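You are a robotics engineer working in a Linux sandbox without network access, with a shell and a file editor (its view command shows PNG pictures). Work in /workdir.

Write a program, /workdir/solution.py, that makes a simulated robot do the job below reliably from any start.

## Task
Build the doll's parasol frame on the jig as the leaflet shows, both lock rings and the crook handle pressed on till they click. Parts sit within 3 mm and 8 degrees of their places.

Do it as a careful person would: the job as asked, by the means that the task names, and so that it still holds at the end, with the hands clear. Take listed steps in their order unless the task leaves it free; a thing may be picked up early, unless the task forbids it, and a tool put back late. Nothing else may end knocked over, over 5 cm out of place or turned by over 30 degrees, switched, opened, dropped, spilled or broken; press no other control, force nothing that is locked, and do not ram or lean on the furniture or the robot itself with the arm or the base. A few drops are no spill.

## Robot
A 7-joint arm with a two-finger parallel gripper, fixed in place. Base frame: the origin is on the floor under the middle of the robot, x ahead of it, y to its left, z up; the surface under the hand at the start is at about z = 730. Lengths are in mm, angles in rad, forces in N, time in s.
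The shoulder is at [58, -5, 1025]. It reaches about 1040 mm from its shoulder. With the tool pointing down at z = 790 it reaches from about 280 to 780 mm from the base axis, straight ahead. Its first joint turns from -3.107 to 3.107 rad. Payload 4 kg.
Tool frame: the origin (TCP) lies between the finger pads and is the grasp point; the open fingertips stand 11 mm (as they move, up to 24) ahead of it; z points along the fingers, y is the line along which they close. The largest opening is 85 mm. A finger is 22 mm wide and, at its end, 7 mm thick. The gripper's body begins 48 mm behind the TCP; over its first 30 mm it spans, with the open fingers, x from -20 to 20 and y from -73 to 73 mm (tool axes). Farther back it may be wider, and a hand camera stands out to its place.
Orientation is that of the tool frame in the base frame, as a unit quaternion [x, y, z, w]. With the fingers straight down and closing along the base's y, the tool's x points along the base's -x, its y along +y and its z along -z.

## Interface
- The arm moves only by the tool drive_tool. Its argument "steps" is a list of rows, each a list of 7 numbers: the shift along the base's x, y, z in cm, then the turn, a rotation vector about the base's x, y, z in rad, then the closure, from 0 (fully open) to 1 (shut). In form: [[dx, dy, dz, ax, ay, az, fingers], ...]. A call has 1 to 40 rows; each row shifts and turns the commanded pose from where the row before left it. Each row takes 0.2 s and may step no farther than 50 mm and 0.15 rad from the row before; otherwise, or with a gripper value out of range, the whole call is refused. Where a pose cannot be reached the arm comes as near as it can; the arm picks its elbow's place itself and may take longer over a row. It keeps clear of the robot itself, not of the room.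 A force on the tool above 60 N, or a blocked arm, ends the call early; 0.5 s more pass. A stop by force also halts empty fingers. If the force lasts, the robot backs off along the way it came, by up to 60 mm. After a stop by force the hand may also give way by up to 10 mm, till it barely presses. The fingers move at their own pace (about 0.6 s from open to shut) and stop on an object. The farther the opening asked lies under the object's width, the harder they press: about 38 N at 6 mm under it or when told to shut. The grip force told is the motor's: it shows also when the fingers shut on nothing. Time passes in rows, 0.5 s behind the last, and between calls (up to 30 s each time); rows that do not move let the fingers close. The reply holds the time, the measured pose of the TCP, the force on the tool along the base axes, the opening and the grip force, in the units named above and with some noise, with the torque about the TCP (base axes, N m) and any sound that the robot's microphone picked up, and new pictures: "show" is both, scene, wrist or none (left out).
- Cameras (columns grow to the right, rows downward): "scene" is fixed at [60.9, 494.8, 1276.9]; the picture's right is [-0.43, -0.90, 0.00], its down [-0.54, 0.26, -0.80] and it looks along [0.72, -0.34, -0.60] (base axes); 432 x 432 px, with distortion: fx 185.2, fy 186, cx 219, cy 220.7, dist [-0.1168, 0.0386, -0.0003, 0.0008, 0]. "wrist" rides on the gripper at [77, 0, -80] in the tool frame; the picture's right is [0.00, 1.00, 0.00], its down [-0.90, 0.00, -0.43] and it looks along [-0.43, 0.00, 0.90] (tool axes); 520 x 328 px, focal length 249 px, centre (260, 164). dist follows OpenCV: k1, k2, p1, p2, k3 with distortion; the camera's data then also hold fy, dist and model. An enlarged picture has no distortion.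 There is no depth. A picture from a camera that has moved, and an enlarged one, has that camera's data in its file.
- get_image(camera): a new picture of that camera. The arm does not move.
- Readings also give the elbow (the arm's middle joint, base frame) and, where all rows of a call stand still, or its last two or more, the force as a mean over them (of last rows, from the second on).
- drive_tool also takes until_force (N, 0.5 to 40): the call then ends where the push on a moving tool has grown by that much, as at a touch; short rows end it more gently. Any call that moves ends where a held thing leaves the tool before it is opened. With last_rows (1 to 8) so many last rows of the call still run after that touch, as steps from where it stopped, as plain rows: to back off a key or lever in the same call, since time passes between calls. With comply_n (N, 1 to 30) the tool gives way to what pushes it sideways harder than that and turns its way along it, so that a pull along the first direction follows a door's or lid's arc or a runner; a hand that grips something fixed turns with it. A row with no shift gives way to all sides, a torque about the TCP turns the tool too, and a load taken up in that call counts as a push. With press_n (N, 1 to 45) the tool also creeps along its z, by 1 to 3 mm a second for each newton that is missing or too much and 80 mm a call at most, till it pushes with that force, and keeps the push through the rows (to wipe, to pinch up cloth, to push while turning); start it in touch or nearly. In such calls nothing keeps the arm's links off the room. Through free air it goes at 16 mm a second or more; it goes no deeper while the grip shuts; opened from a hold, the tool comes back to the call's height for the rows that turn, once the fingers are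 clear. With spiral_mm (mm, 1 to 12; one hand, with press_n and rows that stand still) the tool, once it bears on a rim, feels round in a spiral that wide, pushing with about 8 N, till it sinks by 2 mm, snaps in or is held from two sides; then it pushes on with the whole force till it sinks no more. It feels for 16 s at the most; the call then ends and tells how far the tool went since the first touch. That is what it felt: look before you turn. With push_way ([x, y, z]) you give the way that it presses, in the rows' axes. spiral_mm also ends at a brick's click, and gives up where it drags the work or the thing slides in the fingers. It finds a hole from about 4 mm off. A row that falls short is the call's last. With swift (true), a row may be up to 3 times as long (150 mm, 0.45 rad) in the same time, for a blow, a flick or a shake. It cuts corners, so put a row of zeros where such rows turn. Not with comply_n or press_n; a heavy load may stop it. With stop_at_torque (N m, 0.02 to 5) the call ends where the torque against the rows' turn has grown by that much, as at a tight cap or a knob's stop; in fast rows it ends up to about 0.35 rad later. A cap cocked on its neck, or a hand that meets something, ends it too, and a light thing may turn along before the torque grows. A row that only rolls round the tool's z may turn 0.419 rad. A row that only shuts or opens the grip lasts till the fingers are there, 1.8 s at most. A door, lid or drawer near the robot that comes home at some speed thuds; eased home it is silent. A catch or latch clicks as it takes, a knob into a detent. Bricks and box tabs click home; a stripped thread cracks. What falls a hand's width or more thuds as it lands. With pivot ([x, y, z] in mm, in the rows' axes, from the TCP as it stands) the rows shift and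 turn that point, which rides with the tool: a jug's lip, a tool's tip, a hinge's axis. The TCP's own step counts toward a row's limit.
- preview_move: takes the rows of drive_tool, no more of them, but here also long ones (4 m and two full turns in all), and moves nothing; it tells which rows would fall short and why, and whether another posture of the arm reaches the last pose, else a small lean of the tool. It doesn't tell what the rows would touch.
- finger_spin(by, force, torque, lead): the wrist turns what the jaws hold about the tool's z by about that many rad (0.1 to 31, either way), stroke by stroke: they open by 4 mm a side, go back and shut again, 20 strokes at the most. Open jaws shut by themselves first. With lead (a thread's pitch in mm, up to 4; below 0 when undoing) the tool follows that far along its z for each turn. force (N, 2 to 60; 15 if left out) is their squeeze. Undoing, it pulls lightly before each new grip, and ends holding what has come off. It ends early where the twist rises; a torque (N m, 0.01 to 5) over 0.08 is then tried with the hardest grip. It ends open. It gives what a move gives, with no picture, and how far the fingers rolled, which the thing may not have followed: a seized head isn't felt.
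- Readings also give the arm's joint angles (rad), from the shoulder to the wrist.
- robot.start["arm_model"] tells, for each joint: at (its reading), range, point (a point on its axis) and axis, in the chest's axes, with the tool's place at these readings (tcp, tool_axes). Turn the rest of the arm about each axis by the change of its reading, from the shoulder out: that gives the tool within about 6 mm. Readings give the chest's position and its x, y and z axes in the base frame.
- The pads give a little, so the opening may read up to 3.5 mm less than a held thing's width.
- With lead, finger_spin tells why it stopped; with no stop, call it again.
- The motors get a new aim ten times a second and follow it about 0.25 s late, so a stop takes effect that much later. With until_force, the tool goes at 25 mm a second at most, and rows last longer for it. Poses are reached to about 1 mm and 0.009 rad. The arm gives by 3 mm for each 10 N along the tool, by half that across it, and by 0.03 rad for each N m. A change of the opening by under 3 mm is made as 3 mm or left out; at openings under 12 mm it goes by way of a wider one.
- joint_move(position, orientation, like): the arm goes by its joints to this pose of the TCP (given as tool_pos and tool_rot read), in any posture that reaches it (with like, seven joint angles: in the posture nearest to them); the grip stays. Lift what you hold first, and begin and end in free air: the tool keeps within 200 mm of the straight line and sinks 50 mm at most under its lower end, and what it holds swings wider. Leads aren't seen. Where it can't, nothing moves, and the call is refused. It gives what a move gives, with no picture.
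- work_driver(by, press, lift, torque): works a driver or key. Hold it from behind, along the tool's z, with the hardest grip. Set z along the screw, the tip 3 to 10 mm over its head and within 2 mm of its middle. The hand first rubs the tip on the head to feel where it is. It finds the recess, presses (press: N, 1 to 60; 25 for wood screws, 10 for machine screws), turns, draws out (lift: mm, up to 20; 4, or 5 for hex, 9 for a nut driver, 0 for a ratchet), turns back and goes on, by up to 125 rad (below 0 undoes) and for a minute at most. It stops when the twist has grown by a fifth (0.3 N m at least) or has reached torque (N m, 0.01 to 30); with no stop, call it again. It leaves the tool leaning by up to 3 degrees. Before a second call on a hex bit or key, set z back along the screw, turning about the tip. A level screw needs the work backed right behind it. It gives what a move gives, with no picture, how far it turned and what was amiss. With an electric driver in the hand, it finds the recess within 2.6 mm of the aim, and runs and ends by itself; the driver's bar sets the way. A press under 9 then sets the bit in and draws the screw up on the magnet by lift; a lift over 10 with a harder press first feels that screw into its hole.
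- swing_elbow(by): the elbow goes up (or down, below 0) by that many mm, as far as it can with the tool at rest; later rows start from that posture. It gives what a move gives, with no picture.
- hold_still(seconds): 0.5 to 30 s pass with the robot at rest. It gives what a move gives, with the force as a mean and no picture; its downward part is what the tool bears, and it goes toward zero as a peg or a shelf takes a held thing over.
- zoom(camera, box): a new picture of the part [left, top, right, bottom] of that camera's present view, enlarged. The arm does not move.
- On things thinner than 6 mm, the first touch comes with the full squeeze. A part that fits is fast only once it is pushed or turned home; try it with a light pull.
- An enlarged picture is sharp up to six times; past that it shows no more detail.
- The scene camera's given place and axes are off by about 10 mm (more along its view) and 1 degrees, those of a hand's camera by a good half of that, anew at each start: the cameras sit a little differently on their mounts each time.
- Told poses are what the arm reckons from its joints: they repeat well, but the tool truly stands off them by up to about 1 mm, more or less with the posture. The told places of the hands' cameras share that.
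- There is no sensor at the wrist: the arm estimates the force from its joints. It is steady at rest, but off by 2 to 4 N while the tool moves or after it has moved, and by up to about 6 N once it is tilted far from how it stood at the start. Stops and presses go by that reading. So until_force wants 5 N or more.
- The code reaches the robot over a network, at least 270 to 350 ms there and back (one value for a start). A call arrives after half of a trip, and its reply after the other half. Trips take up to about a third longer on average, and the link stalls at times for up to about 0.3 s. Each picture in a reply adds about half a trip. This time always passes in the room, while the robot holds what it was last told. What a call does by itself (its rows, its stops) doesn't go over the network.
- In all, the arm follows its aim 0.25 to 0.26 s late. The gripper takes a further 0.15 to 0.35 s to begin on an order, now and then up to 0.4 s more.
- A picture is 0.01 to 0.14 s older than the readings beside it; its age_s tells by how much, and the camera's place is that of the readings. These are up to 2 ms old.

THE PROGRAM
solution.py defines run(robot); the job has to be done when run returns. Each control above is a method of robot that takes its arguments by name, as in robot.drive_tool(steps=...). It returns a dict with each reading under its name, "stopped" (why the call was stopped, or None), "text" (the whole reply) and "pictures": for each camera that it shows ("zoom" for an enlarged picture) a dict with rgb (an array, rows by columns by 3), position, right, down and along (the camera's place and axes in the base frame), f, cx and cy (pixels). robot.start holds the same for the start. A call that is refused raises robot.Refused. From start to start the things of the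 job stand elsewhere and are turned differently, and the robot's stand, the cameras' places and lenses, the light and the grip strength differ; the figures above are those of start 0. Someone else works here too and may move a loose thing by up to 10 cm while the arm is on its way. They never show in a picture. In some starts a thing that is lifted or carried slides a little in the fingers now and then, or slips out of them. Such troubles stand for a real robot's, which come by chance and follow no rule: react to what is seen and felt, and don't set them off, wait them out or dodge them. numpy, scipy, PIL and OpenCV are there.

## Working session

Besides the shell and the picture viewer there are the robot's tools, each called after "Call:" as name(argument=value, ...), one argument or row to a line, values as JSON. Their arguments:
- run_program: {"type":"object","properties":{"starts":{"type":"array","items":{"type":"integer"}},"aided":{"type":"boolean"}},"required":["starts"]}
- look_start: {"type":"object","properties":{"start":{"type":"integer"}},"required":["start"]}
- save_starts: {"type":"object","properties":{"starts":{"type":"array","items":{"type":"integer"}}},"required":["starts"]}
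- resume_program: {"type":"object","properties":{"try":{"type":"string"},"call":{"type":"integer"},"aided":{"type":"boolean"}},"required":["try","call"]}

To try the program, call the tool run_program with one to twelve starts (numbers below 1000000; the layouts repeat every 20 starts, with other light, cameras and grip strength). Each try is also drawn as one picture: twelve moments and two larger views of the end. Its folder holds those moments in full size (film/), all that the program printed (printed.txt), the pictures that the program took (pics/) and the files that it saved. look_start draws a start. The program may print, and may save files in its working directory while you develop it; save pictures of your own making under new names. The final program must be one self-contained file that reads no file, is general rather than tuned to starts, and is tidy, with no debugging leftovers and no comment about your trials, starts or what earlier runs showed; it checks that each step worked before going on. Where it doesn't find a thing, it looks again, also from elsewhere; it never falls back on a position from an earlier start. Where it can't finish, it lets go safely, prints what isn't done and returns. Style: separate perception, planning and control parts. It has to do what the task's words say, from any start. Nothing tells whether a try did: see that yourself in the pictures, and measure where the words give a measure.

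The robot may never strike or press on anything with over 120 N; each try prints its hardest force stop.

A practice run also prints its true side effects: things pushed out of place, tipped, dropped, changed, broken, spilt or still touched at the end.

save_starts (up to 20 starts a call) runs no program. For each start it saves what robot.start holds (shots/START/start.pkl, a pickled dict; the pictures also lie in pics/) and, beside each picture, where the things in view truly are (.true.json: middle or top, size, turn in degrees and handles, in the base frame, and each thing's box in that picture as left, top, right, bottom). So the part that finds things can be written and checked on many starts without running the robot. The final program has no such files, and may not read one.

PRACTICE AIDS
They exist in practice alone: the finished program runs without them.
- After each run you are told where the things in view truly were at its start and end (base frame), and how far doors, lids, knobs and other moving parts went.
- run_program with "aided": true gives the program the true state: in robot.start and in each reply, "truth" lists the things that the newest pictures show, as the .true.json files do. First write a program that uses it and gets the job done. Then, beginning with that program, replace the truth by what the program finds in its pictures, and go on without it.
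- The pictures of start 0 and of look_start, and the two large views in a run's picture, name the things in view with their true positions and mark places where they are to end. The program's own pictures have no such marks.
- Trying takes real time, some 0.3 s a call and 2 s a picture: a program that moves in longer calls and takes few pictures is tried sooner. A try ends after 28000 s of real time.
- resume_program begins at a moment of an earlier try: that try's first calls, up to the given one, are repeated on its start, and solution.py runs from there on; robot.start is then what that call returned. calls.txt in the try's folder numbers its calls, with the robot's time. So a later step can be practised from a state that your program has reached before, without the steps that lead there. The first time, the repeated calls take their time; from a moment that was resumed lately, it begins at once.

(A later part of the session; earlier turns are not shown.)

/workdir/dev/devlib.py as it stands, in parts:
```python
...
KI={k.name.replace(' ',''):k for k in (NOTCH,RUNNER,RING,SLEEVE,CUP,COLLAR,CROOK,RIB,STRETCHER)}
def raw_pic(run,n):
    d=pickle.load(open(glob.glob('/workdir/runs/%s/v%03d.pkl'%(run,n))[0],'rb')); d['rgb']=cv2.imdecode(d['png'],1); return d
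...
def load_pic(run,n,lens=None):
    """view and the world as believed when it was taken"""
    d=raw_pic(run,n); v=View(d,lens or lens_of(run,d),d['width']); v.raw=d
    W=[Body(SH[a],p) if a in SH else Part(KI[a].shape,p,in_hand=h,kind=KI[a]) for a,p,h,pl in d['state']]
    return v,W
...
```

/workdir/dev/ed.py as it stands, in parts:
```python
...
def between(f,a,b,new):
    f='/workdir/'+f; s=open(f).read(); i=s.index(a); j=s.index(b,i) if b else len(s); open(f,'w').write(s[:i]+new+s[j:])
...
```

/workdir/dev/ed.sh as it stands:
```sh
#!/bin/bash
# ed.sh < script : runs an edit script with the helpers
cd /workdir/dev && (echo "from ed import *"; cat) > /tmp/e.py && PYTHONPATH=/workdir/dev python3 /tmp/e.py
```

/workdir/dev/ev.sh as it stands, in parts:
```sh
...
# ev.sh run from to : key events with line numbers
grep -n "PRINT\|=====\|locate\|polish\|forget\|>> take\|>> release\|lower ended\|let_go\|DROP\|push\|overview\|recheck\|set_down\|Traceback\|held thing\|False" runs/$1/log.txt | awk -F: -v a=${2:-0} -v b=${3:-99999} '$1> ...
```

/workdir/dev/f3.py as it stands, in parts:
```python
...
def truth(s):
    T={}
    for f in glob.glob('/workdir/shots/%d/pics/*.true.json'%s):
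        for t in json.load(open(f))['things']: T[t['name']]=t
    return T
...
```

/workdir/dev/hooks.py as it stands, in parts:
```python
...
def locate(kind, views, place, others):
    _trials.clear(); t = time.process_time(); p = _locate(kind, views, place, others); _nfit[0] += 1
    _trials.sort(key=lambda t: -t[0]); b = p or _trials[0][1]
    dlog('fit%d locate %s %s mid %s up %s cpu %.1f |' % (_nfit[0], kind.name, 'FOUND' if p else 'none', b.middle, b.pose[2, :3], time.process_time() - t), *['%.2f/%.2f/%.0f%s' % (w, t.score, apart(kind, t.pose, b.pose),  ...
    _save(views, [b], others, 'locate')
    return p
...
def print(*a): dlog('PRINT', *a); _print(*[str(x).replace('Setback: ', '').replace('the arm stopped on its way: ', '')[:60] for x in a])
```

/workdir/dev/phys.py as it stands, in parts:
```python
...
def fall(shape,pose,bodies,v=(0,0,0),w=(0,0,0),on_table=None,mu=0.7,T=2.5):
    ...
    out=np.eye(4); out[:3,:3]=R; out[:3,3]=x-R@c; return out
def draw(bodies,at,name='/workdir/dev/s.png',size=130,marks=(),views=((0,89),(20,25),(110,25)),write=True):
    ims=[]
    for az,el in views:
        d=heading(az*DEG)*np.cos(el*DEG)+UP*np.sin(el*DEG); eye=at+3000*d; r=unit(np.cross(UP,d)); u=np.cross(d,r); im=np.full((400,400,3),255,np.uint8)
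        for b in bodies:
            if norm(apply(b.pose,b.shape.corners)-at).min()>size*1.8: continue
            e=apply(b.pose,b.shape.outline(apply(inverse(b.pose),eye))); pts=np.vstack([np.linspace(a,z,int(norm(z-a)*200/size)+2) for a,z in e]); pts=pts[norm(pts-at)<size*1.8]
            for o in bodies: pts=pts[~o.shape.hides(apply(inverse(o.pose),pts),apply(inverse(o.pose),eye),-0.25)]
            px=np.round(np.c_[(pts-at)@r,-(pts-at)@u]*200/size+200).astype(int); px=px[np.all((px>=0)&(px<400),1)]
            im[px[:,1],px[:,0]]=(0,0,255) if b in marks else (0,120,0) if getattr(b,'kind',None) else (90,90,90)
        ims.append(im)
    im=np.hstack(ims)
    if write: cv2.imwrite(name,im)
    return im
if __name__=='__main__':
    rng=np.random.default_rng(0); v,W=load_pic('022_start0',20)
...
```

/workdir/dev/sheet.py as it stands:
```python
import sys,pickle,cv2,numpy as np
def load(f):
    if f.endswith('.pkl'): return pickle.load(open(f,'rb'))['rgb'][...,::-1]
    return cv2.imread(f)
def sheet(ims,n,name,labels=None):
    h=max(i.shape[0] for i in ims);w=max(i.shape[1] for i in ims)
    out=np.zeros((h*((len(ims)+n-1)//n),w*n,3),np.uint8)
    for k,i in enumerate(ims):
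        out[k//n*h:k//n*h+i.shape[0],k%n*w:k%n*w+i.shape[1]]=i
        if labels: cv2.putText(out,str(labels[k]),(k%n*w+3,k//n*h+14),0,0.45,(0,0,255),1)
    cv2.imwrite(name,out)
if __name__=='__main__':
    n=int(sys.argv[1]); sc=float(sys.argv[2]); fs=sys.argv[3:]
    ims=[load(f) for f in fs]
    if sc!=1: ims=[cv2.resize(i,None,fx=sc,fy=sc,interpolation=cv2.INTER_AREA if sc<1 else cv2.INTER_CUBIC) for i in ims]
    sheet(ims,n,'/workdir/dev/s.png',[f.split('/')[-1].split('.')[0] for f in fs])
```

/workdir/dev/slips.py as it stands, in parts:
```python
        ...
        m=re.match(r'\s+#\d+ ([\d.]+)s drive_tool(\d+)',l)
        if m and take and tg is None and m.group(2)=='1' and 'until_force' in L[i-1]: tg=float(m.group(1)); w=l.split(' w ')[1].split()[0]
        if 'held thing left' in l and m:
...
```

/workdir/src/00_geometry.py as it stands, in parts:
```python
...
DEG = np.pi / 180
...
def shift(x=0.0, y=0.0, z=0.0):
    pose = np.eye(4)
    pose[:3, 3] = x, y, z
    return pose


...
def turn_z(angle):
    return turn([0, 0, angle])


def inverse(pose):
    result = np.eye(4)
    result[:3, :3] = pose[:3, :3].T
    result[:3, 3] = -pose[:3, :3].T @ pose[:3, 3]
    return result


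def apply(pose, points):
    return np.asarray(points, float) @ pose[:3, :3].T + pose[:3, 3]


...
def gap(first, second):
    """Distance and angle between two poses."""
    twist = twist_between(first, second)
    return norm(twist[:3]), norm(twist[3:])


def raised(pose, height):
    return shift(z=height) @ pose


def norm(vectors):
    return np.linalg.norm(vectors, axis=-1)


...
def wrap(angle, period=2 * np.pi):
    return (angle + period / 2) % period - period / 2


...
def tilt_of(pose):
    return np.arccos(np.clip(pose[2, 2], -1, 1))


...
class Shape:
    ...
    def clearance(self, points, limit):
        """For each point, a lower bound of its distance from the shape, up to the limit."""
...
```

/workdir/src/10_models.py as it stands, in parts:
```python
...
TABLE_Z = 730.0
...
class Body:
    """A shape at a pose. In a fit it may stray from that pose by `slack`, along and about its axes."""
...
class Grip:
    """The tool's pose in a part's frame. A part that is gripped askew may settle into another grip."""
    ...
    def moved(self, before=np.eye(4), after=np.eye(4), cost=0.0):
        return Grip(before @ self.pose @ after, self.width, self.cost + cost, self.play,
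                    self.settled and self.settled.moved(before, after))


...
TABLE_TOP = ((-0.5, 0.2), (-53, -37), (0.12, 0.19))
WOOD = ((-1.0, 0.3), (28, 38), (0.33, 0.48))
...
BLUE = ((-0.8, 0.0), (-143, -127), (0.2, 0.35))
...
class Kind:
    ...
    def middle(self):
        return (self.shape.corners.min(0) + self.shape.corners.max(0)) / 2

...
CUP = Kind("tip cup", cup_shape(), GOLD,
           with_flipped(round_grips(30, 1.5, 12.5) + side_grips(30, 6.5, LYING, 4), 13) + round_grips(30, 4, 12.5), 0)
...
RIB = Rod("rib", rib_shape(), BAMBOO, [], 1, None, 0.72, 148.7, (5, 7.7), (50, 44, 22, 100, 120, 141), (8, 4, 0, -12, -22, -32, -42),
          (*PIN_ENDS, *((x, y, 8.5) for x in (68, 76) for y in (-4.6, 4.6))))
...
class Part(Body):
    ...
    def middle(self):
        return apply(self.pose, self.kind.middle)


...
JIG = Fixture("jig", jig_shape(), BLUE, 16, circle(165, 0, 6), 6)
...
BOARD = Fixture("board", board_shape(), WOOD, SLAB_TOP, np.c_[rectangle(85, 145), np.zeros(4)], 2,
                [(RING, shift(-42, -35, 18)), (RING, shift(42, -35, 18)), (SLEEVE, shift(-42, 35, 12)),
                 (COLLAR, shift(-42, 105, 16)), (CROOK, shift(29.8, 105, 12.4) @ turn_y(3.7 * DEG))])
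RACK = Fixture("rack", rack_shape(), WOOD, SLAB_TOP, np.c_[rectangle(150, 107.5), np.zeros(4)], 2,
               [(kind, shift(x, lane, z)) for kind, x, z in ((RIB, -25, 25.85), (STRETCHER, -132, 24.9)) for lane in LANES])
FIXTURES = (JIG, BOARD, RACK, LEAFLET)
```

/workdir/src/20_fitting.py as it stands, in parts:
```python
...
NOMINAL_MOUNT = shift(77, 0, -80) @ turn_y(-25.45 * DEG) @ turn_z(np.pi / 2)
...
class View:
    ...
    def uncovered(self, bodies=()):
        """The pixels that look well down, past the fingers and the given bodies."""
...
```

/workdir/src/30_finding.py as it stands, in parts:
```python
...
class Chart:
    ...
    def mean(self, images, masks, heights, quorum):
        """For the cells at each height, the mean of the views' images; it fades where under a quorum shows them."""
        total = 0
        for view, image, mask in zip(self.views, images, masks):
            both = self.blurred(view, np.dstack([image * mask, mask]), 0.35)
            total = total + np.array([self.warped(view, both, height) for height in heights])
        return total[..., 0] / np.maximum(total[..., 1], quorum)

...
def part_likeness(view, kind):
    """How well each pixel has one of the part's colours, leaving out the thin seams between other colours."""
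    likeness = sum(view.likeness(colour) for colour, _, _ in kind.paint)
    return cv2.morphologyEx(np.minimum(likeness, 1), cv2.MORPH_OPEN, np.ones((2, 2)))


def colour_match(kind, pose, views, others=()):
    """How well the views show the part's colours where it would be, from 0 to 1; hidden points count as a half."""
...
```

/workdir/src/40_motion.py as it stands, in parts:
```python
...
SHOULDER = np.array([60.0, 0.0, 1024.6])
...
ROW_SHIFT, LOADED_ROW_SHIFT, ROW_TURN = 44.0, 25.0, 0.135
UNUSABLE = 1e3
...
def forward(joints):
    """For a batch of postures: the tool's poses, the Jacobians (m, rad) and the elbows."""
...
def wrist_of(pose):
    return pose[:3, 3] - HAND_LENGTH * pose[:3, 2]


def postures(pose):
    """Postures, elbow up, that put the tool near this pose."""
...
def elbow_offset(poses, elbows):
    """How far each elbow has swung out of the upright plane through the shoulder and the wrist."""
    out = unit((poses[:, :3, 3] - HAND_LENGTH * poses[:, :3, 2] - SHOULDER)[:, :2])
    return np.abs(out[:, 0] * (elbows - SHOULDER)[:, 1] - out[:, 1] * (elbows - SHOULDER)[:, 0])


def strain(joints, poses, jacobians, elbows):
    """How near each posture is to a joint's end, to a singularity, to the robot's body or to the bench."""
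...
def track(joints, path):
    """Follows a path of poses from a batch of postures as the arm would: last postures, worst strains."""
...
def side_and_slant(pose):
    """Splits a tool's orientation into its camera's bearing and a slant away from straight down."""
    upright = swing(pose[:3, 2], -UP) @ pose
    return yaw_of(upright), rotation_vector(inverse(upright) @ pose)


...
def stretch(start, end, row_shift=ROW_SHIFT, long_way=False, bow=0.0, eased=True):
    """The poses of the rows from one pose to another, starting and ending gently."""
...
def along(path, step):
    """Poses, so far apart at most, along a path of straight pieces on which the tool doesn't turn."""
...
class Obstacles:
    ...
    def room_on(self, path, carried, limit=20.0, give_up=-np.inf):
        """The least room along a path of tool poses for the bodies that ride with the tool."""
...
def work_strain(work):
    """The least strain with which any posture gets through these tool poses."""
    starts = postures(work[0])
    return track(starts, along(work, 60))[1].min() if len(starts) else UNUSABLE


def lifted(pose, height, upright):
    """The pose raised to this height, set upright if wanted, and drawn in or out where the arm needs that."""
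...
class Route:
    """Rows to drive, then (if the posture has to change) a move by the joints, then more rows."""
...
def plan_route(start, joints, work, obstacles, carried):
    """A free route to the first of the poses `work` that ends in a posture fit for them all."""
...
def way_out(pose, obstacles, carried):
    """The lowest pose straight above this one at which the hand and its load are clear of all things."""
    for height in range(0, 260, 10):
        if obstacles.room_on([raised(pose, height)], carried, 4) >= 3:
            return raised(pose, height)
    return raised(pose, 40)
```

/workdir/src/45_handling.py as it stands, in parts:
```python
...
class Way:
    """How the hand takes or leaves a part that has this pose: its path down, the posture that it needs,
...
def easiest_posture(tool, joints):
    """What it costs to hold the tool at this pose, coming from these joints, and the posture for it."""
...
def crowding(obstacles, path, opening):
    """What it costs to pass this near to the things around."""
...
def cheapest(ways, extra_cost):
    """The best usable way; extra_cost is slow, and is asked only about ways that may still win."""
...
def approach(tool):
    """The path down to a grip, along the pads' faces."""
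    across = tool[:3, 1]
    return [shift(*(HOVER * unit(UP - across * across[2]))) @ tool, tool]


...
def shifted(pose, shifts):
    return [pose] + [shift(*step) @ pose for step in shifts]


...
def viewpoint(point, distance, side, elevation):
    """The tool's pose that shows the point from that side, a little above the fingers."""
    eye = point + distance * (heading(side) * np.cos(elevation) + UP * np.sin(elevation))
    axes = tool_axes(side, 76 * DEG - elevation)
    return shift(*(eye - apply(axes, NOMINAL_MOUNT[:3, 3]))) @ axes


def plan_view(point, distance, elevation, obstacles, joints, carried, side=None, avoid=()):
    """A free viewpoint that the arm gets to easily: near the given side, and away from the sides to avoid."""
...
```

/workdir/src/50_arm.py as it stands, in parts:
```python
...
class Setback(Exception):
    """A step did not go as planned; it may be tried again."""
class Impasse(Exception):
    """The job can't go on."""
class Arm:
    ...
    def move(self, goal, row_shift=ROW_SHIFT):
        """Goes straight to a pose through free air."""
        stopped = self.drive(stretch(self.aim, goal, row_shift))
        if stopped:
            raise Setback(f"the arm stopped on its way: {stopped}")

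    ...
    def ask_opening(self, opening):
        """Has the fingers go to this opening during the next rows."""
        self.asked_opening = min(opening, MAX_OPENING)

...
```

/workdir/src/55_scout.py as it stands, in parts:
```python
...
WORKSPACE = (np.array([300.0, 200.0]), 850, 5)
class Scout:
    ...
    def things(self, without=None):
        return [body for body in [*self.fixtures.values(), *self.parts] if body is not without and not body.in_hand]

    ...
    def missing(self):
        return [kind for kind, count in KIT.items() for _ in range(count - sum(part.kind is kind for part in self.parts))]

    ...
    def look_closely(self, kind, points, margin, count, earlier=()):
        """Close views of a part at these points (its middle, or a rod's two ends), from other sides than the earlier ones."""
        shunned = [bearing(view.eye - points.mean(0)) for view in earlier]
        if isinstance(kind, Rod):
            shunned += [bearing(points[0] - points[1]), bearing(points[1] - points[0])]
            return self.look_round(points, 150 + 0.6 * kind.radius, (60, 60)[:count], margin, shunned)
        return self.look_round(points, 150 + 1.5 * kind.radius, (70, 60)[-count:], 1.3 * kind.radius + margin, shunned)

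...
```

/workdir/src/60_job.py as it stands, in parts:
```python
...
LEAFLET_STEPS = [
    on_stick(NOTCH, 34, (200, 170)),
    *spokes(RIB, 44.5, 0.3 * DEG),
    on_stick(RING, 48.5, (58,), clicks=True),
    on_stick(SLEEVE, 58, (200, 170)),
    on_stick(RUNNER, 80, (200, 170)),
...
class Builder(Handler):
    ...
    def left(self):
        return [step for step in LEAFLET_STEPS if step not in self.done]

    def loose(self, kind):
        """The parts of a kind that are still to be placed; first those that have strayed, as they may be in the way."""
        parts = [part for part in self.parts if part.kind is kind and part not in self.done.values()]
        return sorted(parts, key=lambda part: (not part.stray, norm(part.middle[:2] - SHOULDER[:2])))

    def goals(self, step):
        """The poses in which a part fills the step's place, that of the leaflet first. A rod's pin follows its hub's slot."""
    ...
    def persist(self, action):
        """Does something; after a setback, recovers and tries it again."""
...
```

```bash
cd /workdir && cat > dev/fake.py <<'E'
# offline harness: real planning and control code, kinematic arm, true perception, simulated drops
from devlib import *
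import devlib, phys
DL=devlib.__dict__
class V:
    def __init__(s,tool): s.tool=tool; s.eye=apply(tool,NOMINAL_MOUNT[:3,3])
    def scale_at(s,p): return 1
class FakeArm(Arm):
    def __init__(s,pose,joints,opening):
        s.pose=s.aim=pose; s.joints=joints; s.opening=s.asked_opening=opening; s.sounds=[]; s.reply={'force':[0,0,0]}; s.width=None; s.rows=0; s.slip=None
    def drive(s,path,**o):
        B=s.B
        for k,p in enumerate(path):
            if B.held and s.slip is not None and p[2,3]>s.z0+34:
                s.slip-=1
                if s.slip<=0 and not o: return B.drop(s.aim,p)
            s.joints=track(s.joints[None],[p])[0][0]; s.pose=s.aim=p; s.rows+=1
        if o.get('until_force',0)>20: s.sounds.append('snap')
        if not B.held and s.width is None: s.opening=s.asked_opening
    def follow(s,route):
        st=s.drive(route.first)
        if route.swap and not st: s.joints=route.swap[1]; s.pose=s.aim=route.swap[0]; st=s.drive(route.last); s.B.note('swap')
        if st: raise Setback(st)
    def centre_elbow(s,allowed):
        if elbow_offset(*forward(s.joints[None])[::2])[0]>allowed:
            o=postures(s.aim)
            if len(o):
                o=o[np.argsort(np.abs(o-s.joints).max(1)+elbow_offset(*forward(o)[::2])/60)[:1]]; s.joints=track(o,[s.aim])[0][0]
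    def set_opening(s,o):
        s.ask_opening(o); s.opening=s.width-0.3 if o==0 and s.width else o; s.width=None
    def picture(s,points=None,margin=0): return V(s.aim)
def _fit(views,bodies,*a,**k):
    for b in bodies: b.score=1
DL.update(fit=_fit,follow_up=lambda *a:True,follow_in_hand=lambda *a:None)
def jig_rel(B,p):
    m=p.middle; out=[]
    for f,b in B.fixtures.items():
        l=apply(inverse(b.pose),m)
        if f is JIG and norm(l[:2])<175: out.append('jig r%.0f'%norm(l[:2]))
        if f in (BOARD,RACK) and np.all(np.abs(l[:2])<np.abs(f.patch[:,:2]).max(0)+15): out.append(f.name)
    return '%s h%.0f up%s'%(' '.join(out) or 'table',m[2]-TABLE_Z,str(p.pose[2,:3].round(1)+0).replace('  ',' '))
class Sim(Builder):
    verbose=False
    def note(s,t):
        s.trace.append(t)
        if s.verbose: print('   ',t,flush=True)
    def on_table(s,pts):
        c=np.clip(np.round((pts[:,:2]-s.chart.places[0,0])/s.chart.cell).astype(int),0,len(s.chart.places)-1); return s.top[c[:,1],c[:,0]]>0
    def settle(s,part,pose,v=(0,0,0),w=(0,0,0)):
        p=phys.fall(part.shape,pose,s.things(part),v,w,s.on_table); q=Part(part.shape,p,kind=part.kind,stray=True); s.truth=q; return q
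    def drop(s,a,b):
        part=s.held; s.arm.slip=None; s.arm.opening=0; r=s.rng
        q=s.settle(part,a@part.pose,(b[:3,3]-a[:3,3])/0.2+r.normal(size=3)*15,r.normal(size=3)*1.5)
        s.note('DROP h%.0f -> %s'%(apply(a@part.pose,part.kind.middle)[2]-TABLE_Z,jig_rel(s,q))); s.drops+=1
        if q.middle[2]<TABLE_Z-20: raise Impasse('FLOOR')
        s.snap=s.state(q,part); return 'slip'
    def state(s,q,old):
        done={id(p):LEAFLET_STEPS.index(k) for k,p in s.done.items()}
        return dict(run=s.run,pose=s.arm.aim,joints=s.arm.joints,state=[(f.name,b.pose,False,None) for f,b in s.fixtures.items()]+[(b.kind.name.replace(' ',''),b.pose,b is q,done.get(id(b))) for b in [*s.parts,q] if b is not old])
    def take(s,part,way):
        g=way.grip.settled or way.grip; s.arm.width=g.width; s.note('take c%.1f+%.1f%s%s'%(way.grip.cost,way.cost,' askew'*bool(way.grip.settled),' exit'*(len(way.exit)>1))); s.takes+=1
        s.arm.z0=way.path[1][2,3]; s.arm.slip=None
        if not s.drops and s.rng.random()<s.p: s.arm.slip=1 if s.rng.random()<0.3 else int(s.rng.integers(2,28))
        try: super().take(part,way)
        finally: s.arm.width=None
    def release(s,tool,pose):
        part=s.held; s.arm.slip=None; super().release(tool,pose)
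        if sys._getframe(1).f_code.co_name!='seat':
            q=s.settle(part,pose,w=s.rng.normal(size=3)*1.0); s.note('set %s -> %s'%(str(pose[2,:3].round(1)+0),jig_rel(s,q)))
            if min(tilt_of(pose@t) for t in part.kind.twins)<=5*DEG: part.pose=q.pose
    def find_again(s,part,reason):
        if sys._getframe(1).f_code.co_name!='set_down':
            q=s.settle(part,raised(part.pose,1)); s.note('%s -> %s'%(sys._getframe(1).f_code.co_name,jig_rel(s,q)))
        super().find_again(part,reason)
    def lose(s,part,reason):
        if s.truth is None and not part.in_hand: s.truth=part
        return super().lose(part,reason)
    def let_go(s):
        part=s.held; super().let_go()
        if part: s.note('let_go -> '+jig_rel(s,s.settle(part,raised(s.arm.aim,-30)@part.pose)))
    def identify(s,kind,points):
        try: vs=s.look_closely(kind,points,22,2); s.look_closely(kind,points,16,1,vs)
        except Setback as e: s.note('identify: %s'%e); return False
        s.parts.append(s.truth); s.truth=None; return True
    def search(s,*a):
        if s.truth is not None: s.identify(s.truth.kind,apply(s.truth.pose,s.truth.kind.marks))
    def overview(s,*a): s.note('overview')
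    def review(s,v): pass
    def check_place(s,*a): s.truth=None
DL['Chart']=lambda *a:None
_Chart=Chart
_cache={}
def make(run,d=None,seed=0,p=0.5):
    if run not in _cache:
        n=next(k for k in range(12,60) if len(raw_pic(run,k)['state'])>=23 and raw_pic(run,k)['asked']<80); v,W=load_pic(run,n); L=v.lens
        m=next(k for k in range(1,30) if raw_pic(run,k)['state'] )
        _cache[run]=v,_Chart([load_pic(run,k,L)[0] for k in range(1,m+6)],*WORKSPACE)
    v,chart=_cache[run]
    if d is None:
        o=postures(v.tool); d=dict(pose=v.tool,joints=track(o[[strain(o,*forward(o)).argmin()]],[v.tool])[0][0],state=v.raw['state'])
    B=Sim(FakeArm(d['pose'],d['joints'],0)); B.arm.B=B; B.chart=chart; B.top=cv2.dilate(chart.table,np.ones((3,3))); B.run=run; B.rng=np.random.default_rng(seed); B.p=p; B.truth=None; B.trace=[]; B.drops=B.takes=0
    FX={f.name:f for f in FIXTURES}
    for a,pose,h,pl in d['state']:
        if a in FX: B.fixtures[FX[a]]=Body(FX[a].shape,pose)
        else:
            B.parts.append(Part(KI[a].shape,pose,kind=KI[a],stray=h))
            if pl is not None: B.done[LEAFLET_STEPS[pl]]=B.parts[-1]
    return B
def one(B):
    """runs one step; returns the failure or None"""
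    B.trace=[]; B.takes=0; B.arm.rows=0; step=B.left[0]; DL['print']=lambda t:B.note(t.replace('Setback: ','!')) if 'slip' not in t else None
    try:
        for _ in range(3):
            if step not in B.done: B.persist(B.advance)
    except Impasse as e: return str(e)
def teleport(B,step):
    B.parts=[p for p in B.parts if not (p.in_hand or (p.stray and p not in B.done.values()))]; B.truth=None; B.arm.opening=B.arm.asked_opening=0
    if step.kind not in B.missing(): B.parts.remove(B.loose(step.kind)[0])
    B.parts.append(Part(step.kind.shape,B.goals(step)[0],kind=step.kind)); B.done[step]=B.parts[-1]
RUNS=['022_start%d'%k for k in (0,1,2,6,7,10,15,17)]+['023_start3']
if __name__=='__main__':
    tag=sys.argv[1]; os.makedirs('/workdir/dev/cases',exist_ok=True)
    for seed in map(int,sys.argv[2:]):
        B=make(RUNS[seed%len(RUNS)],None,seed,float(os.environ.get('P',1)))
        while B.left:
            step=B.left[0]; k=LEAFLET_STEPS.index(step); B.drops=0; t=time.process_time(); bad=one(B); name='%s_%d_%d'%(tag,seed,k)
            if B.drops and bad!='FLOOR': pickle.dump(B.snap,open('/workdir/dev/cases/%s.pkl'%name,'wb'))
            print('%s %s %s takes%d rows%d cpu%.0f | %s'%('FAIL' if bad else 'ok' if B.drops else 'plain',name,step.kind.name,B.takes,B.arm.rows,time.process_time()-t,' ; '.join(B.trace[:14])+(' => '+bad if bad else '')),flush=True)
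            if bad: teleport(B,step)
E
dev/ed.sh <<'E'
between(O if False else H,'def plan_view(',None,'''def plan_view(point, distance, elevation, obstacles, joints, carried, side=None, avoid=()):
    """A free viewpoint that the arm gets to easily: near the given side, and away from the sides to avoid."""
    ways = []
    for azimuth, slant, farther in itertools.product(np.arange(0, 360, 15) * DEG, (0, 15, -15), (1, 1.25, 1.6)):
        tool = viewpoint(point, farther * distance, azimuth, elevation + slant * DEG)
        cost = abs(slant) / 15 + 12 * (farther - 1) + sum(6 * max(0, 1 - abs(wrap(azimuth - other)) / 1.5) for other in avoid)
        ways.append(Way(None, tool, [tool], joints, cost + (0 if side is None else 4 * wrap(azimuth - side) ** 2)))

    def extra_cost(way):
        cost, eye = easiest_posture(way.pose, joints)[0], apply(way.pose, NOMINAL_MOUNT[:3, 3])
        if cost >= UNUSABLE or obstacles.room_on(way.path, carried, 21, 20) < 20:
            return UNUSABLE
        sight = point + np.linspace(0.2, 1, 25)[:, None] * (eye - point)
        return cost + 1.5 * any(body.shape.clearance(apply(inverse(body.pose), sight), 15).min() < 12 for body in obstacles.bodies)

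    best = cheapest(ways, extra_cost)
    return best and best.pose
''')
E
cd dev && export OMP_NUM_THREADS=1 OPENBLAS_NUM_THREADS=1 && (timeout 500 python3 fake.py a 0 > /tmp/a0.txt 2>&1 &  timeout 500 python3 fake.py a 1 > /tmp/a1.txt 2>&1; wait); cut -c1-260 /tmp/a0.txt /tmp/a1.txt
```

```text
ok a_0_0 notch takes2 rows298 cpu6 | take c1.8+0.2 ; DROP h46 -> table h18 up[0.3 0. 1. ] ; take c1.8+0.5
ok a_0_1 rib takes3 rows356 cpu8 | take c0.0+0.4 ; DROP h196 -> jig r164 h5 up[0. 1. 0.1] ; take c3.3+0.6 askew ; swap ; set [0.  0.6 0.8] -> board h20 up[0. 0. 1.] ; take c1.2+0.9
ok a_0_2 rib takes2 rows262 cpu3 | take c0.0+0.4 ; DROP h58 -> rack h34 up[0. 0. 1.] ; take c0.0+0.6
plain a_0_3 rib takes1 rows69 cpu1 | take c0.0+0.5
plain a_0_4 rib takes1 rows61 cpu0 | take c0.0+0.8
ok a_0_5 rib takes4 rows546 cpu9 | take c0.0+1.0 ; DROP h68 -> rack h24 up[ 0. -1. 0.] ; take c0.0+0.8 ; set [ 0. -1.  0.] -> table h5 up[ 0. -1.  0.1] ; take c3.3+0.5 askew ; set [ 0.  -0.6  0.8] -> board h20 up[0. 0. 1.] ; take c1.2+0.6
ok a_0_6 rib takes3 rows427 cpu6 | take c0.0+1.2 ; DROP h58 -> rack h27 up[ 0. -1. 0.] ; take c3.4+2.4 ; set [ 0.  -0.6  0.8] -> board h20 up[0. 0. 1.] ; take c1.2+0.7
ok a_0_7 lock ring takes2 rows272 cpu8 | take c2.1+0.2 ; DROP h50 -> board h22 up[0. 0. 1.] ; take c2.1+0.2
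ok a_0_8 sleeve takes2 rows222 cpu9 | take c1.3+0.2 ; DROP h61 -> board h21 up[0.5 0.9 0. ] ; take c4.0+1.2
ok a_0_9 runner takes2 rows258 cpu7 | take c1.7+0.6 ; DROP h226 -> table h19 up[-0.4 0.8 -0.4] ; take c4.0+1.9
ok a_0_10 stretcher takes4 rows587 cpu13 | take c0.0+0.4 ; DROP h86 -> jig r140 h18 up[0. 1. 0.] ; take c2.7+1.9 ; set [0. 1. 0.] -> table h4 up[0. 1. 0.] ; take c2.7+0.2 ; set [0.  0.6 0.8] -> board h15 up[0. 0. 1.] ; take c1.5+0.5
ok a_0_11 stretcher takes3 rows353 cpu3 | take c0.0+0.4 ; DROP h53 -> rack h25 up[0. 0.9 0.4] ; take c3.7+0.3 askew ; set [0.  0.6 0.8] -> board h15 up[0. 0. 1.] ; take c1.5+0.5
plain a_0_12 stretcher takes1 rows73 cpu0 | take c0.0+0.4
ok a_0_13 stretcher takes2 rows172 cpu1 | take c0.0+0.3 ; DROP h66 -> rack h25 up[ 0. -0.3 0.9] ; take c0.4+0.9
ok a_0_14 stretcher takes4 rows568 cpu15 | take c0.0+0.4 ; DROP h80 -> jig r164 h12 up[-0.2 1.  0. ] ; take c0.0+0.4 ; set [0. 1. 0.] -> table h4 up[0. 1. 0.] ; take c2.7+0.4 ; set [0.  0.6 0.8] -> board h15 up[0. 0. 1.] ; take c1.5+0.5
ok a_0_15 stretcher takes3 rows347 cpu5 | take c0.0+0.5 ; DROP h82 -> table h3 up[ 0. 0. -1.] ; take c2.7+0.7 ; set [ 0.  0. -1.] -> rack h25 up[ 0. 0. -1.] ; take c0.0+0.4
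ok a_0_16 lock ring takes2 rows265 cpu6 | take c1.8+0.2 ; DROP h50 -> board h22 up[0. 0. 1.] ; take c1.8+0.2
ok a_0_17 tip cup takes2 rows236 cpu2 | take c0.5+0.9 ; DROP h204 -> board h18 up[0. 0. 1.] ; take c0.5+0.5
ok a_0_18 collar takes2 rows230 cpu2 | take c0.8+0.2 ; DROP h49 -> board h17 up[ 0. 0. -1.] ; take c0.8+0.3
ok a_0_19 crook handle takes2 rows221 cpu2 | take c-0.3+0.3 ; DROP h139 -> board h18 up[ 0. -1. 0.] ; take c2.0+1.7
ok a_1_0 notch takes2 rows200 cpu4 | take c1.8+0.1 ; DROP h59 -> board h24 up[0. 0. 1.] ; take c1.8+0.2
ok a_1_1 rib takes3 rows444 cpu9 | take c0.0+0.6 ; DROP h94 -> rack h22 up[ 0.  0.7 -0.7] ; take c2.7+3.6 ; set [0.  0.6 0.8] -> board h20 up[0. 0. 1.] ; take c1.2+0.7
ok a_1_2 rib takes4 rows561 cpu10 | take c0.0+0.8 ; DROP h58 -> rack h24 up[ 0. -1. 0.] ; take c0.0+0.8 ; set [ 0. -1.  0.] -> table h5 up[ 0. -1.  0.1] ; take c4.0+0.7 askew ; set [ 0.  -0.6  0.8] -> board h20 up[0. 0. 1.] ; take c1.2+0.3 ; swap
FAIL a_1_3 rib takes4 rows503 cpu41 | take c0.0+0.8 ; DROP h58 -> rack h24 up[ 0. -1. 0.] ; swap ; swap ; take c0.0+0.7 ; swap ; set [ 0. -1.  0.] -> table h5 up[ 0. -1.  0.1] ; take c4.0+0.7 askew ; set [ 0.  -0.6  0.8] -> board h20 up[0. 0. 1.] ; take c1.2+0
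FAIL a_1_4 rib takes8 rows99 cpu5 | take c0.0+1.5 ; !there is no free route ; take c0.0+1.5 ; !there is no free route ; take c0.0+1.6 ; !there is no free route ; take c0.0+1.6 ; !there is no free route ; take c0.0+1.6 ; !there is no free route ; take c0.0+1.6 
FAIL a_1_5 rib takes8 rows99 cpu6 | take c1.2+1.1 ; !there is no free route ; take c1.2+1.1 ; !there is no free route ; take c1.2+1.1 ; !there is no free route ; take c1.2+1.1 ; !there is no free route ; take c1.2+1.1 ; !there is no free route ; take c1.2+1.1 
FAIL a_1_6 rib takes8 rows99 cpu9 | take c1.2+2.3 ; !there is no free route ; take c1.2+2.3 ; !there is no free route ; take c1.2+2.3 ; !there is no free route ; take c1.2+2.3 ; !there is no free route ; take c1.2+2.3 ; !there is no free route ; take c1.2+2.3 
FAIL a_1_7 lock ring takes0 rows99 cpu3 | !there is no free route ; !there is no free route ; !there is no free route ; !there is no free route ; !there is no free route ; !there is no free route ; !there is no free route ; !there is no free route => there is 
FAIL a_1_8 sleeve takes8 rows99 cpu39 | take c1.3+0.6 ; !there is no free route ; take c1.3+0.6 ; !there is no free route ; take c1.3+0.6 ; !there is no free route ; take c1.3+0.6 ; !there is no free route ; take c1.3+0.6 ; !there is no free route ; take c1.3+
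FAIL a_1_9 runner takes8 rows99 cpu13 | take c1.7+0.6 ; !there is no free route ; take c1.7+0.6 ; !there is no free route ; take c1.7+0.5 ; !there is no free route ; take c1.7+0.5 ; !there is no free route ; take c1.7+0.5 ; !there is no free route ; take c1.7+
FAIL a_1_10 stretcher takes8 rows99 cpu4 | take c0.0+0.6 ; !there is no free route ; take c0.0+0.6 ; !there is no free route ; take c0.0+0.6 ; !there is no free route ; take c0.0+0.6 ; !there is no free route ; take c0.0+0.6 ; !there is no free route ; take c0
FAIL a_1_11 stretcher takes8 rows99 cpu5 | take c0.0+0.6 ; !there is no free route ; take c0.0+0.6 ; !there is no free route ; take c0.0+0.6 ; !there is no free route ; take c0.0+0.6 ; !there is no free route ; take c0.0+0.6 ; !there is no free route ; take c0
FAIL a_1_12 stretcher takes8 rows99 cpu5 | take c0.0+0.6 ; !there is no free route ; take c0.0+0.6 ; !there is no free route ; take c0.0+0.6 ; !there is no free route ; take c0.0+0.6 ; !there is no free route ; take c0.0+0.6 ; !there is no free route ; take c0
FAIL a_1_13 stretcher takes8 rows99 cpu5 | take c0.0+0.6 ; !there is no free route ; take c0.0+0.6 ; !there is no free route ; take c0.0+0.6 ; !there is no free route ; take c0.0+0.6 ; !there is no free route ; take c0.0+0.6 ; !there is no free route ; take c0
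FAIL a_1_14 stretcher takes8 rows99 cpu5 | take c0.0+0.6 ; !there is no free route ; take c0.0+0.6 ; !there is no free route ; take c0.0+0.6 ; !there is no free route ; take c0.0+0.6 ; !there is no free route ; take c0.0+0.6 ; !there is no free route ; take c0
FAIL a_1_15 stretcher takes8 rows99 cpu5 | take c0.0+0.6 ; !there is no free route ; take c0.0+0.6 ; !there is no free route ; take c0.0+0.6 ; !there is no free route ; take c0.0+0.6 ; !there is no free route ; take c0.0+0.6 ; !there is no free route ; take c0
FAIL a_1_16 lock ring takes0 rows99 cpu4 | !there is no free route ; !there is no free route ; !there is no free route ; !there is no free route ; !there is no free route ; !there is no free route ; !there is no free route ; !there is no free route => there is
FAIL a_1_17 tip cup takes8 rows99 cpu5 | take c0.8+1.0 ; !there is no free route ; take c0.8+1.0 ; !there is no free route ; take c0.8+1.0 ; !there is no free route ; take c0.8+1.0 ; !there is no free route ; take c0.8+1.0 ; !there is no free route ; take c0.8
FAIL a_1_18 collar takes8 rows99 cpu6 | take c0.8+0.7 ; !there is no free route ; take c0.8+0.7 ; !there is no free route ; take c0.8+0.7 ; !there is no free route ; take c0.8+0.7 ; !there is no free route ; take c0.8+0.7 ; !there is no free route ; take c0.8+
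FAIL a_1_19 crook handle takes8 rows99 cpu6 | take c-0.3+1.5 ; !there is no free route ; take c-0.3+1.5 ; !there is no free route ; take c-0.3+1.6 ; !there is no free route ; take c-0.3+1.6 ; !there is no free route ; take c-0.3+1.6 ; !there is no free route ;
```

```bash
cd /workdir/dev && cat > case.py <<'E'
# replays a saved drop case: case.py name [draw]
from fake import *
def load(name,seed=0):
    d=pickle.load(open('/workdir/dev/cases/%s.pkl'%name,'rb')); B=make(d['run'],d,seed,0); B.drops=1; return B
if __name__=='__main__':
    for name in sys.argv[1:]:
        B=load(name); p=next(p for p in B.parts if p.stray); t=time.process_time()
        phys.draw(B.things(),p.middle,marks=[p],size=max(70,p.kind.radius*1.5)); where=jig_rel(B,p)
        bad=one(B); print('FAIL' if bad else 'ok',name,p.kind.name,where,'cpu%.0f |'%(time.process_time()-t),' ; '.join(B.trace[:14]),bad or '')
        if bad: print('   joints',B.arm.joints,B.arm.aim[:3,3])
E
python3 - <<'E'
import re
s=open('/workdir/dev/fake.py').read()
s=s.replace("    B.parts.append(Part(step.kind.shape,B.goals(step)[0],kind=step.kind)); B.done[step]=B.parts[-1]","    B.parts.append(Part(step.kind.shape,B.goals(step)[0],kind=step.kind)); B.done[step]=B.parts[-1]\n    F=make(B.run); B.arm.aim=B.arm.pose=F.arm.aim; B.arm.joints=F.arm.joints")
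s=s.replace("            if bad: teleport(B,step)","            if bad: print('     joints',B.arm.joints,B.arm.aim[:3,3],B.arm.aim[:3,2]); teleport(B,step)")
open('/workdir/dev/fake.py','w').write(s)
E
grep a_1_3 /tmp/a1.txt | cut -c250-700; timeout 300 python3 fake.py a 1 2>&1 | grep -A1 FAIL | cut -c1-100,250-500
```

```text
take c1.2+0.2 ; !there is no free route ; !there is no free route ; !there is no free route ; !there is no free route => there is no free route
FAIL a_1_3 rib takes4 rows503 cpu34 | take c0.0+0.8 ; DROP h58 -> rack h24 up[ 0. -1. 0.] ; swap ; stake c1.2+0.2 ; !there is no free route ; !there is no free route ; !there is no free route ; !there is no free route => there is no free route
     joints [ 0.17  0.58 -0.14  0.17  0.12  2.38 -1.01] [ 578.13   68.68 1400.63] [ 0.  0. -1.]
--
FAIL a_1_10 stretcher takes1 rows55 cpu2 | take c0.0+0.4 ; DROP h74 -> table h-79 up[ 0.6 -0.6 -0.5]
     joints [ 0.9   0.52 -0.48  2.13  0.71  0.59 -1.74] [216.17 340.49 824.5 ] [ 0.15  0.03 -0.99]
```

```bash
cd /workdir/dev && cat > /tmp/a.py <<'E'
import sys; sys.path.insert(0,'/workdir/dev')
from fake import *
_pr=plan_route
def pr(*a):
    r=_pr(*a)
    if r is None:
        start,joints,work,ob,carried=a; print('FAIL start',start[:3,3],start[:3,2],'q',joints,'goal',work[0][:3,3],work[0][:3,2],'side',side_and_slant(start)[0],side_and_slant(work[0])[0],'least',work_strain(work))
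        now=joints[None]; print(track(now,[start])[1])
        for h in (910,970,1020,1070):
          for up in (False,True):
            above,over=lifted(start,h,up),lifted(work[0],h,up); risen,rising=track(now,stretch(start,above)); o=postures(over)
            if not len(o): print(h,up,'no posture'); continue
            o=track(o,[over])[0]; costs=track(o,[over,*stretch(over,work[0]),*along(work,60)])[1]+0.15*np.abs(o-risen).max(1); b=costs.argmin()
            print(h,up,rising,costs.min(),o[b],ob.room_on(forward(np.linspace(risen[0],o[b],40))[0],carried,41), ob.room_on(stretch(start,above,14),carried),ob.room_on(stretch(over,work[0],14),carried),ob.room_on([work[0]],carried))
        sys.exit()
    return r
DL['plan_route']=pr
B=make(RUNS[1],None,1,1)
while B.left: B.drops=0; one(B)
E
python3 /tmp/a.py
```

```text
FAIL start [578.13  68.68 800.63] [ 0.  0. -1.] q [ 0.11  0.78 -0.04  1.55  0.04  0.81 -0.99] goal [451.06 592.51 812.54] [-0.   -0.01 -1.  ] side -0.8327839356455127 1.312090139748164 least 1.1114325789737314
[0.1]
910 False [0.11] 1.2739894289114948 [ 0.99  1.02 -0.    0.63  0.    1.5   0.33] -2.3564020205966756 20.0 -3.551042808784152 6.816399543984448
910 True [0.11] 1.2740554467122678 [ 0.99  1.02 -0.    0.63  0.    1.49  0.33] -2.4370341382253287 20.0 -4.239464204313028 6.816399543984448
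970 False [0.13] 1.2828730165888405 [ 0.99  0.93 -0.    0.63  0.    1.59  0.33] 21.029801744248424 20.0 -3.3486259718344757 6.816399543984448
970 True [0.13] 1.2829338674426205 [ 0.99  0.93 -0.    0.63  0.    1.58  0.33] 20.51864606069571 20.0 -3.5179384821503663 6.816399543984448
1020 False [0.15] 1.277236735545785 [ 0.99  0.85 -0.    0.63  0.    1.67  0.33] 41 20.0 -3.3882542601478614 6.816399543984448
1020 True [0.15] 1.2772826461185751 [ 0.99  0.85 -0.    0.63  0.    1.66  0.33] 41 20.0 -3.4095917439021934 6.816399543984448
1070 False [0.18] 1.270373208009176 [0.99 0.77 0.   0.63 0.   1.75 0.33] 41 20.0 -3.7993522648383578 6.816399543984448
1070 True [0.18] 1.2704016419140483 [ 0.99  0.77  0.    0.63 -0.    1.74  0.33] 41 20.0 -3.619822913250061 6.816399543984448
```

```bash
cd /workdir && dev/ed.sh <<'E'
sub(O,'''    flat = np.clip(norm(reach[:2]), 230, np.sqrt(max(700 ** 2 - reach[2] ** 2, 230 ** 2)))
''','''    flat = np.clip(norm(reach[:2]), 230, np.sqrt(max(farthest ** 2 - reach[2] ** 2, 230 ** 2)))
''')
sub(O,'''    pose = raised(pose, max(height - pose[2, 3], 0))
    if upright:''','''    farthest = np.clip(norm(wrist_of(pose) - SHOULDER), 700, 720)
    pose = raised(pose, max(height - pose[2, 3], 0))
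    if upright:''')
between(O,'def plan_route(','def way_out(','''def waypoints(start, goal):
    """Pairs of poses to pass after the start and before the goal: first plain ones, from low to high, then scattered ones."""
    lowest, random = max(start[2, 3], goal[2, 3]), np.random.default_rng(0)
    heights = [lowest] + [height for height in TABLE_Z + np.array([90, 130, 180, 240, 290, 340]) if height > lowest + 15]

    def beside(pose, height, scatter):
        return lifted(shift(*random.normal(0, scatter, 2)) @ pose @ turn_z(random.normal(0, scatter / 200)), height, random.random() < 0.5)

    yield [(start, goal)] + [(lifted(start, height, upright), lifted(goal, height, upright))
                             for upright, height in itertools.product((False, True), heights)]
    yield [(beside(start, height, scatter), beside(goal, height, 70)) for scatter in (0, 0, 0, 60, 60) for height in heights]


class RoutePlanner:
    """Finds a free route to the first of the poses `work` that ends in a posture fit for them all."""

    def __init__(self, start, joints, work, obstacles, carried, chart):
        self.start, self.goal, self.work, self.joints = start, work[0], along(work, 60), np.array([joints], float)
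        self.obstacles, self.carried, self.chart = obstacles, carried, chart
        self.load = next((body for body in carried if isinstance(body, Part)), None)
        self.easiest = work_strain(work)
        self.bearable = max(12.0, track(self.joints, [start])[1][0] + 2)

    def best(self):
        for pairs in waypoints(self.start, self.goal):
            pairs = [(above, over) for above, over in pairs if self.free(self.start, above) and self.free(over, self.goal)]
            fallback = None
            for route, good in self.by_rows(pairs):
                if good:
                    return route
                fallback = fallback or route
            route = next(self.by_joints(pairs), fallback)
            if route:
                return route
        return None

    def free(self, first, second, *manner):
        ends = [pose for pose in (first, second) if pose is self.start or pose is self.goal]
        needed = np.clip(0.7 * self.obstacles.room_on(ends, self.carried), 0.5, 12)
        return self.obstacles.room_on(stretch(first, second, 14, *manner, eased=False), self.carried, needed + 1, needed) >= needed

    def rows(self, first, second, *manner):
        return stretch(first, second, LOADED_ROW_SHIFT if self.load else ROW_SHIFT, *manner) if max(gap(first, second)) > 1e-4 else []

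    def over_table(self, path):
        """Whether the load stays well away from the table's edge, as far as the path's ends allow."""
        if not self.load:
            return True
        depths = self.chart.inland(np.array([apply(pose @ self.load.pose, self.load.kind.middle) for pose in [self.start, *path]]))
        return depths.min() > min(depths[0], depths[-1], SAFE_INLAND) - 15

    def by_rows(self, pairs):
        """Routes that keep the posture, and whether each ends in a good one. A load is carried low and round things if it can be."""
        for (above, over), bow, long_way in itertools.product(pairs, (0, 80, -80, 160, -160), (False, True)):
            if bow and not (self.load and above[2, 3] < TABLE_Z + 140):
                continue
            path = self.rows(self.start, above) + self.rows(above, over, long_way, bow) + self.rows(over, self.goal)
            if self.over_table(path):
                arrived, on_way = track(self.joints, path)
                at_work = track(arrived, self.work)[1][0] if on_way[0] < self.bearable else UNUSABLE
                if at_work < max(self.easiest + 1.2, 6) and self.free(above, over, long_way, bow):
                    yield Route(path), at_work < self.easiest + 1.2

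    def by_joints(self, pairs):
        """Routes that change the posture in free air."""
        for above, over in sorted(pairs, key=lambda pair: pair[0][2, 3]):
            first, last, options = self.rows(self.start, above), self.rows(over, self.goal), postures(over)
            risen, rising = track(self.joints, first)
            if rising[0] < self.bearable and len(options):
                options = track(options, [over])[0]
                costs = track(options, [over, *last, *self.work])[1] + 0.15 * np.abs(options - risen).max(1)
                for best in np.argsort(costs)[:3]:
                    sweep = forward(np.linspace(risen[0], options[best], 40))[0]
                    if costs[best] < UNUSABLE and self.obstacles.room_on(sweep, self.carried, 41, 40) >= 40:
                        yield Route(first, (over, options[best]), last)


''')
sub(O,'UNUSABLE = 1e3\n','SAFE_INLAND = 120.0\nUNUSABLE = 1e3\n')
sub(S,'route = plan_route(arm.aim, arm.joints, work, obstacles, self.carried())','route = RoutePlanner(arm.aim, arm.joints, work, obstacles, self.carried(), self.chart).best()')
sub(S,'''            clear = raised(way_out(arm.aim, obstacles, self.carried()), rise)
''','''            clear = way_out(arm.aim, obstacles, self.carried())
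            clear = raised(clear, rise * (clear[2, 3] < TABLE_Z + 300))
''')
sub(F,'''    def table_in(self, view):''','''    def inland(self, points):
        """How far these points are from the table's edge."""
        cells = (points[:, :2] - self.places[0, 0]) / self.cell
        return map_coordinates(self._edge_distances, cells.T[::-1], order=1) * self.cell

    @functools.cached_property
    def _edge_distances(self):
        return cv2.distanceTransform(self.table, cv2.DIST_L2, 5)

    def table_in(self, view):''')
# grips that feel for the floor
sub(M,'''    """The tool's pose in a part's frame. A part that is gripped askew may settle into another grip."""''','''    """The tool's pose in a part's frame. A part that is gripped askew may settle into another grip.
    Within `sink` of this pose the fingertips may touch what the part lies on; they are sent so much deeper."""''')
sub(M,'''    settled: "Grip" = None
''','''    settled: "Grip" = None
    sink: float = 0.0
''')
sub(M,'''        return Grip(before @ self.pose @ after, self.width, self.cost + cost, self.play,
                    self.settled and self.settled.moved(before, after))''','''        return replace(self, pose=before @ self.pose @ after, cost=self.cost + cost,
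                       settled=self.settled and self.settled.moved(before, after))''')
sub(M,'self.leans, (4, -0.9, -1.8)):','self.leans, (4, 0, -1)):')
sub(M,'''        cost = min(abs(x - self.holds[0]) / 20, 1.2) + 1.7 * max(-under, 0) + 5 * sine + (quarter % 2) * abs(lean) / 0.3
''','''        cost = min(abs(x - self.holds[0]) / 20, 1.2) + 1.5 * max(1 - under, 0) + 5 * sine + (quarter % 2) * abs(lean) / 0.3
''')
sub(M,'''flat.play, flat if askew else None)''','''flat.play, flat if askew else None,
                    1.5 * (under <= 0))''')
sub(H,'''        def extra_cost(way):
            opened = crowding(self.others, way.path, grip.opening)
            if opened >= UNUSABLE or crowding(self.itself, way.path, grip.opening) >= UNUSABLE:
                return UNUSABLE
            for cost, way.exit in self.exits:
                shut = crowding(self.others, shifted(way.path[1], way.exit)[::-1], grip.width)''','''        def extra_cost(way):
            path = approach(raised(way.path[1], grip.sink))
            opened = crowding(self.others, path, grip.opening)
            if opened >= UNUSABLE or crowding(self.itself, way.path, grip.opening) >= UNUSABLE:
                return UNUSABLE
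            for cost, way.exit in self.exits:
                shut = crowding(self.others, shifted(path[1], way.exit)[::-1], grip.width)''')
sub(J,'''        hover, tool = approach(part.pose @ grip.pose)
''','''        hover, tool = approach(raised(part.pose @ grip.pose, -grip.sink))
''')
sub(J,'gap(arm.pose, tool)[0] > 2:','gap(arm.pose, tool)[0] > 2 + 2 * grip.sink:')
sub(H,'yield from on_table([np.eye(4)])','yield from on_table([np.eye(4)], 2.0)')
sub(J,'''        arm.move(raised(arm.aim, 30), 10)
''','''        if arm.aim[2, 3] < TABLE_Z + 300:
            arm.move(raised(arm.aim, 30), 10)
''')
E
cat > dev/batch.sh <<'E'
#!/bin/bash
# batch.sh tag from to : runs the offline harness on two cores
cd /workdir/dev; export OMP_NUM_THREADS=1 OPENBLAS_NUM_THREADS=1
python3 fake.py $1 $(seq $2 2 $3) > /tmp/$1_0.txt 2>&1 & python3 fake.py $1 $(seq $(($2+1)) 2 $3) > /tmp/$1_1.txt 2>&1; wait
cat /tmp/$1_0.txt /tmp/$1_1.txt > /tmp/$1.txt; cut -d' ' -f1 /tmp/$1.txt | sort | uniq -c
E
chmod +x dev/batch.sh; time dev/batch.sh b 0 5; grep FAIL /tmp/b.txt | cut -c1-330; grep -A8 Traceback /tmp/b.txt
```

```text
Still running in the background as job /tmp/bash_jobs.1000/ff1967ca795b (pid 6829).
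```

```bash
cd /workdir && cat /tmp/b_0.txt /tmp/b_1.txt | cut -d' ' -f1 | sort | uniq -c; grep -h FAIL /tmp/b_?.txt | cut -c1-330; cat /tmp/b_?.txt | awk '{for(i=1;i<=NF;i++) if($i ~ /^cpu/){c=substr($i,4)+0; if(c>25) print}}' | grep -v FAIL | cut -c1-260
```

```text
      3 
      3 FAIL
     75 ok
      6 plain
FAIL b_1_14 stretcher takes0 rows1297 cpu109 | !the stretcher lies where it can't be gripped ; !the stretcher lies where it can't be gripped ; !the stretcher lies where it can't be gripped ; !the stretcher lies where it can't be gripped ; !the stretcher lies where it can't be gripped ; !the stretcher lies where it can't be gripp
FAIL b_1_15 stretcher takes0 rows808 cpu13 | !no stretcher is to be seen ; overview ; overview ; overview ; !no stretcher is to be seen ; overview ; overview ; overview ; !no stretcher is to be seen ; overview ; overview ; overview ; !no stretcher is to be seen ; overview => no stretcher is to be seen
FAIL b_1_18 collar takes1 rows51 cpu2 | take c0.8+0.5 ; DROP h220 -> table h-80 up[-0.8 -0.3 0.5] => FLOOR
ok b_3_6 rib takes6 rows766 cpu33 | take c0.0+1.1 ; set [0. 0. 1.] -> rack h30 up[0. 0. 1.] ; take c0.0+0.6 ; DROP h226 -> jig r156 h38 up[ 0.5 -0.5 -0.7] ; swap ; take c1.5+0.9 askew ; swap ; let_go -> table h9 up[ 0.1 0. -1. ] ; !the rib had no good place to
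ok b_3_8 sleeve takes22 rows2443 cpu82 | take c1.3+0.2 ; DROP h115 -> board h21 up[ 0.7 -0.8 0. ] ; take c4.0+0.3 ; set [1. 0. 0.] -> table h9 up[ 1. -0.2 0. ] ; take c4.0+0.3 ; set [1. 0. 0.] -> table h9 up[1. 0.2 0. ] ; take c4.0+0.3 ; set [1. 0. 0.] -> tabl
```

```bash
cd /workdir && dev/ed.sh <<'E'
between(P,'    def likeness(self, colour):','    def uncovered(','''    def likeness(self, colour):
        """How well each pixel has the colour, from 0 to 1. Where the red is burnt out, warm colours look yellower and paler."""
        if colour not in self._likeness:
            (brightness, hue, chroma), ranges = self.tint, np.array(colour) * [[1], [DEG], [1]]
            middle, half = ranges.mean(1), np.ptp(ranges, axis=1) / 2
            burnt = self.rgb[..., 0] > 248
            offs = ((np.abs(brightness - middle[0]) - half[0]) / 0.15,
                    (np.abs(wrap(hue - middle[1] + 0.25 * burnt)) - half[1] - 0.25 * burnt) * chroma / (0.008 + 0.015 * chroma),
                    (np.abs(chroma * (1 + 0.15 * burnt) - middle[2]) - half[2]) / (0.02 + 0.05 * chroma))
            self._likeness[colour] = np.exp(-0.5 * sum(np.maximum(off, 0) ** 2 for off in offs)).astype(np.float32)
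        return self._likeness[colour]

''')
sub(F,'''        images = [part_likeness(view, kind) + 0.15 * np.maximum(1 - sum(map(view.likeness, (TABLE_TOP, WOOD, BLUE))), 0)
                  for view in self.views]
''','''        images = [part_likeness(view, kind) for view in self.views]
''')
between(F,'def part_likeness(','def colour_match(','''def part_likeness(view, kind):
    """How well each pixel has one of the part's colours, or at least an odd one, leaving out thin seams between others."""
    likeness = np.minimum(sum(view.likeness(colour) for colour, _, _ in kind.paint), 1)
    oddness = np.maximum(1 - sum(map(view.likeness, (TABLE_TOP, WOOD, BLUE))), 0)
    return cv2.morphologyEx(likeness + 0.15 * oddness, cv2.MORPH_OPEN, np.ones((2, 2)))


''')
E
cat > /tmp/a.py <<'E'
import sys; sys.path.insert(0,'/workdir/dev')
from devlib import *
v,W=load_pic('023_start6',220); v2,_=load_pic('023_start6',221,v.lens)
p=locate(RIB,[v,v2],np.array([619,-385,739.]),W); print(p and (p.middle,p.pose[2,:3],p.score))
ims=[]
for n in (220,221,217,210,150):
    v,_=load_pic('023_start6',n)
    ims.append(np.vstack([cv2.resize(i,(312,197)) for i in [v.rgb[...,::-1]]+[np.repeat((255*np.clip(x,0,1)).astype(np.uint8)[...,None],3,2) for x in (part_likeness(v,RIB),part_likeness(v,CUP))]]))
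cv2.imwrite('/workdir/dev/s.png',np.hstack(ims))
E
python3 /tmp/a.py
```

```text
(array([ 615.29, -384.2 ,  735.81]), array([-0.02,  0.98,  0.2 ]), 0.7731874511237664)
```

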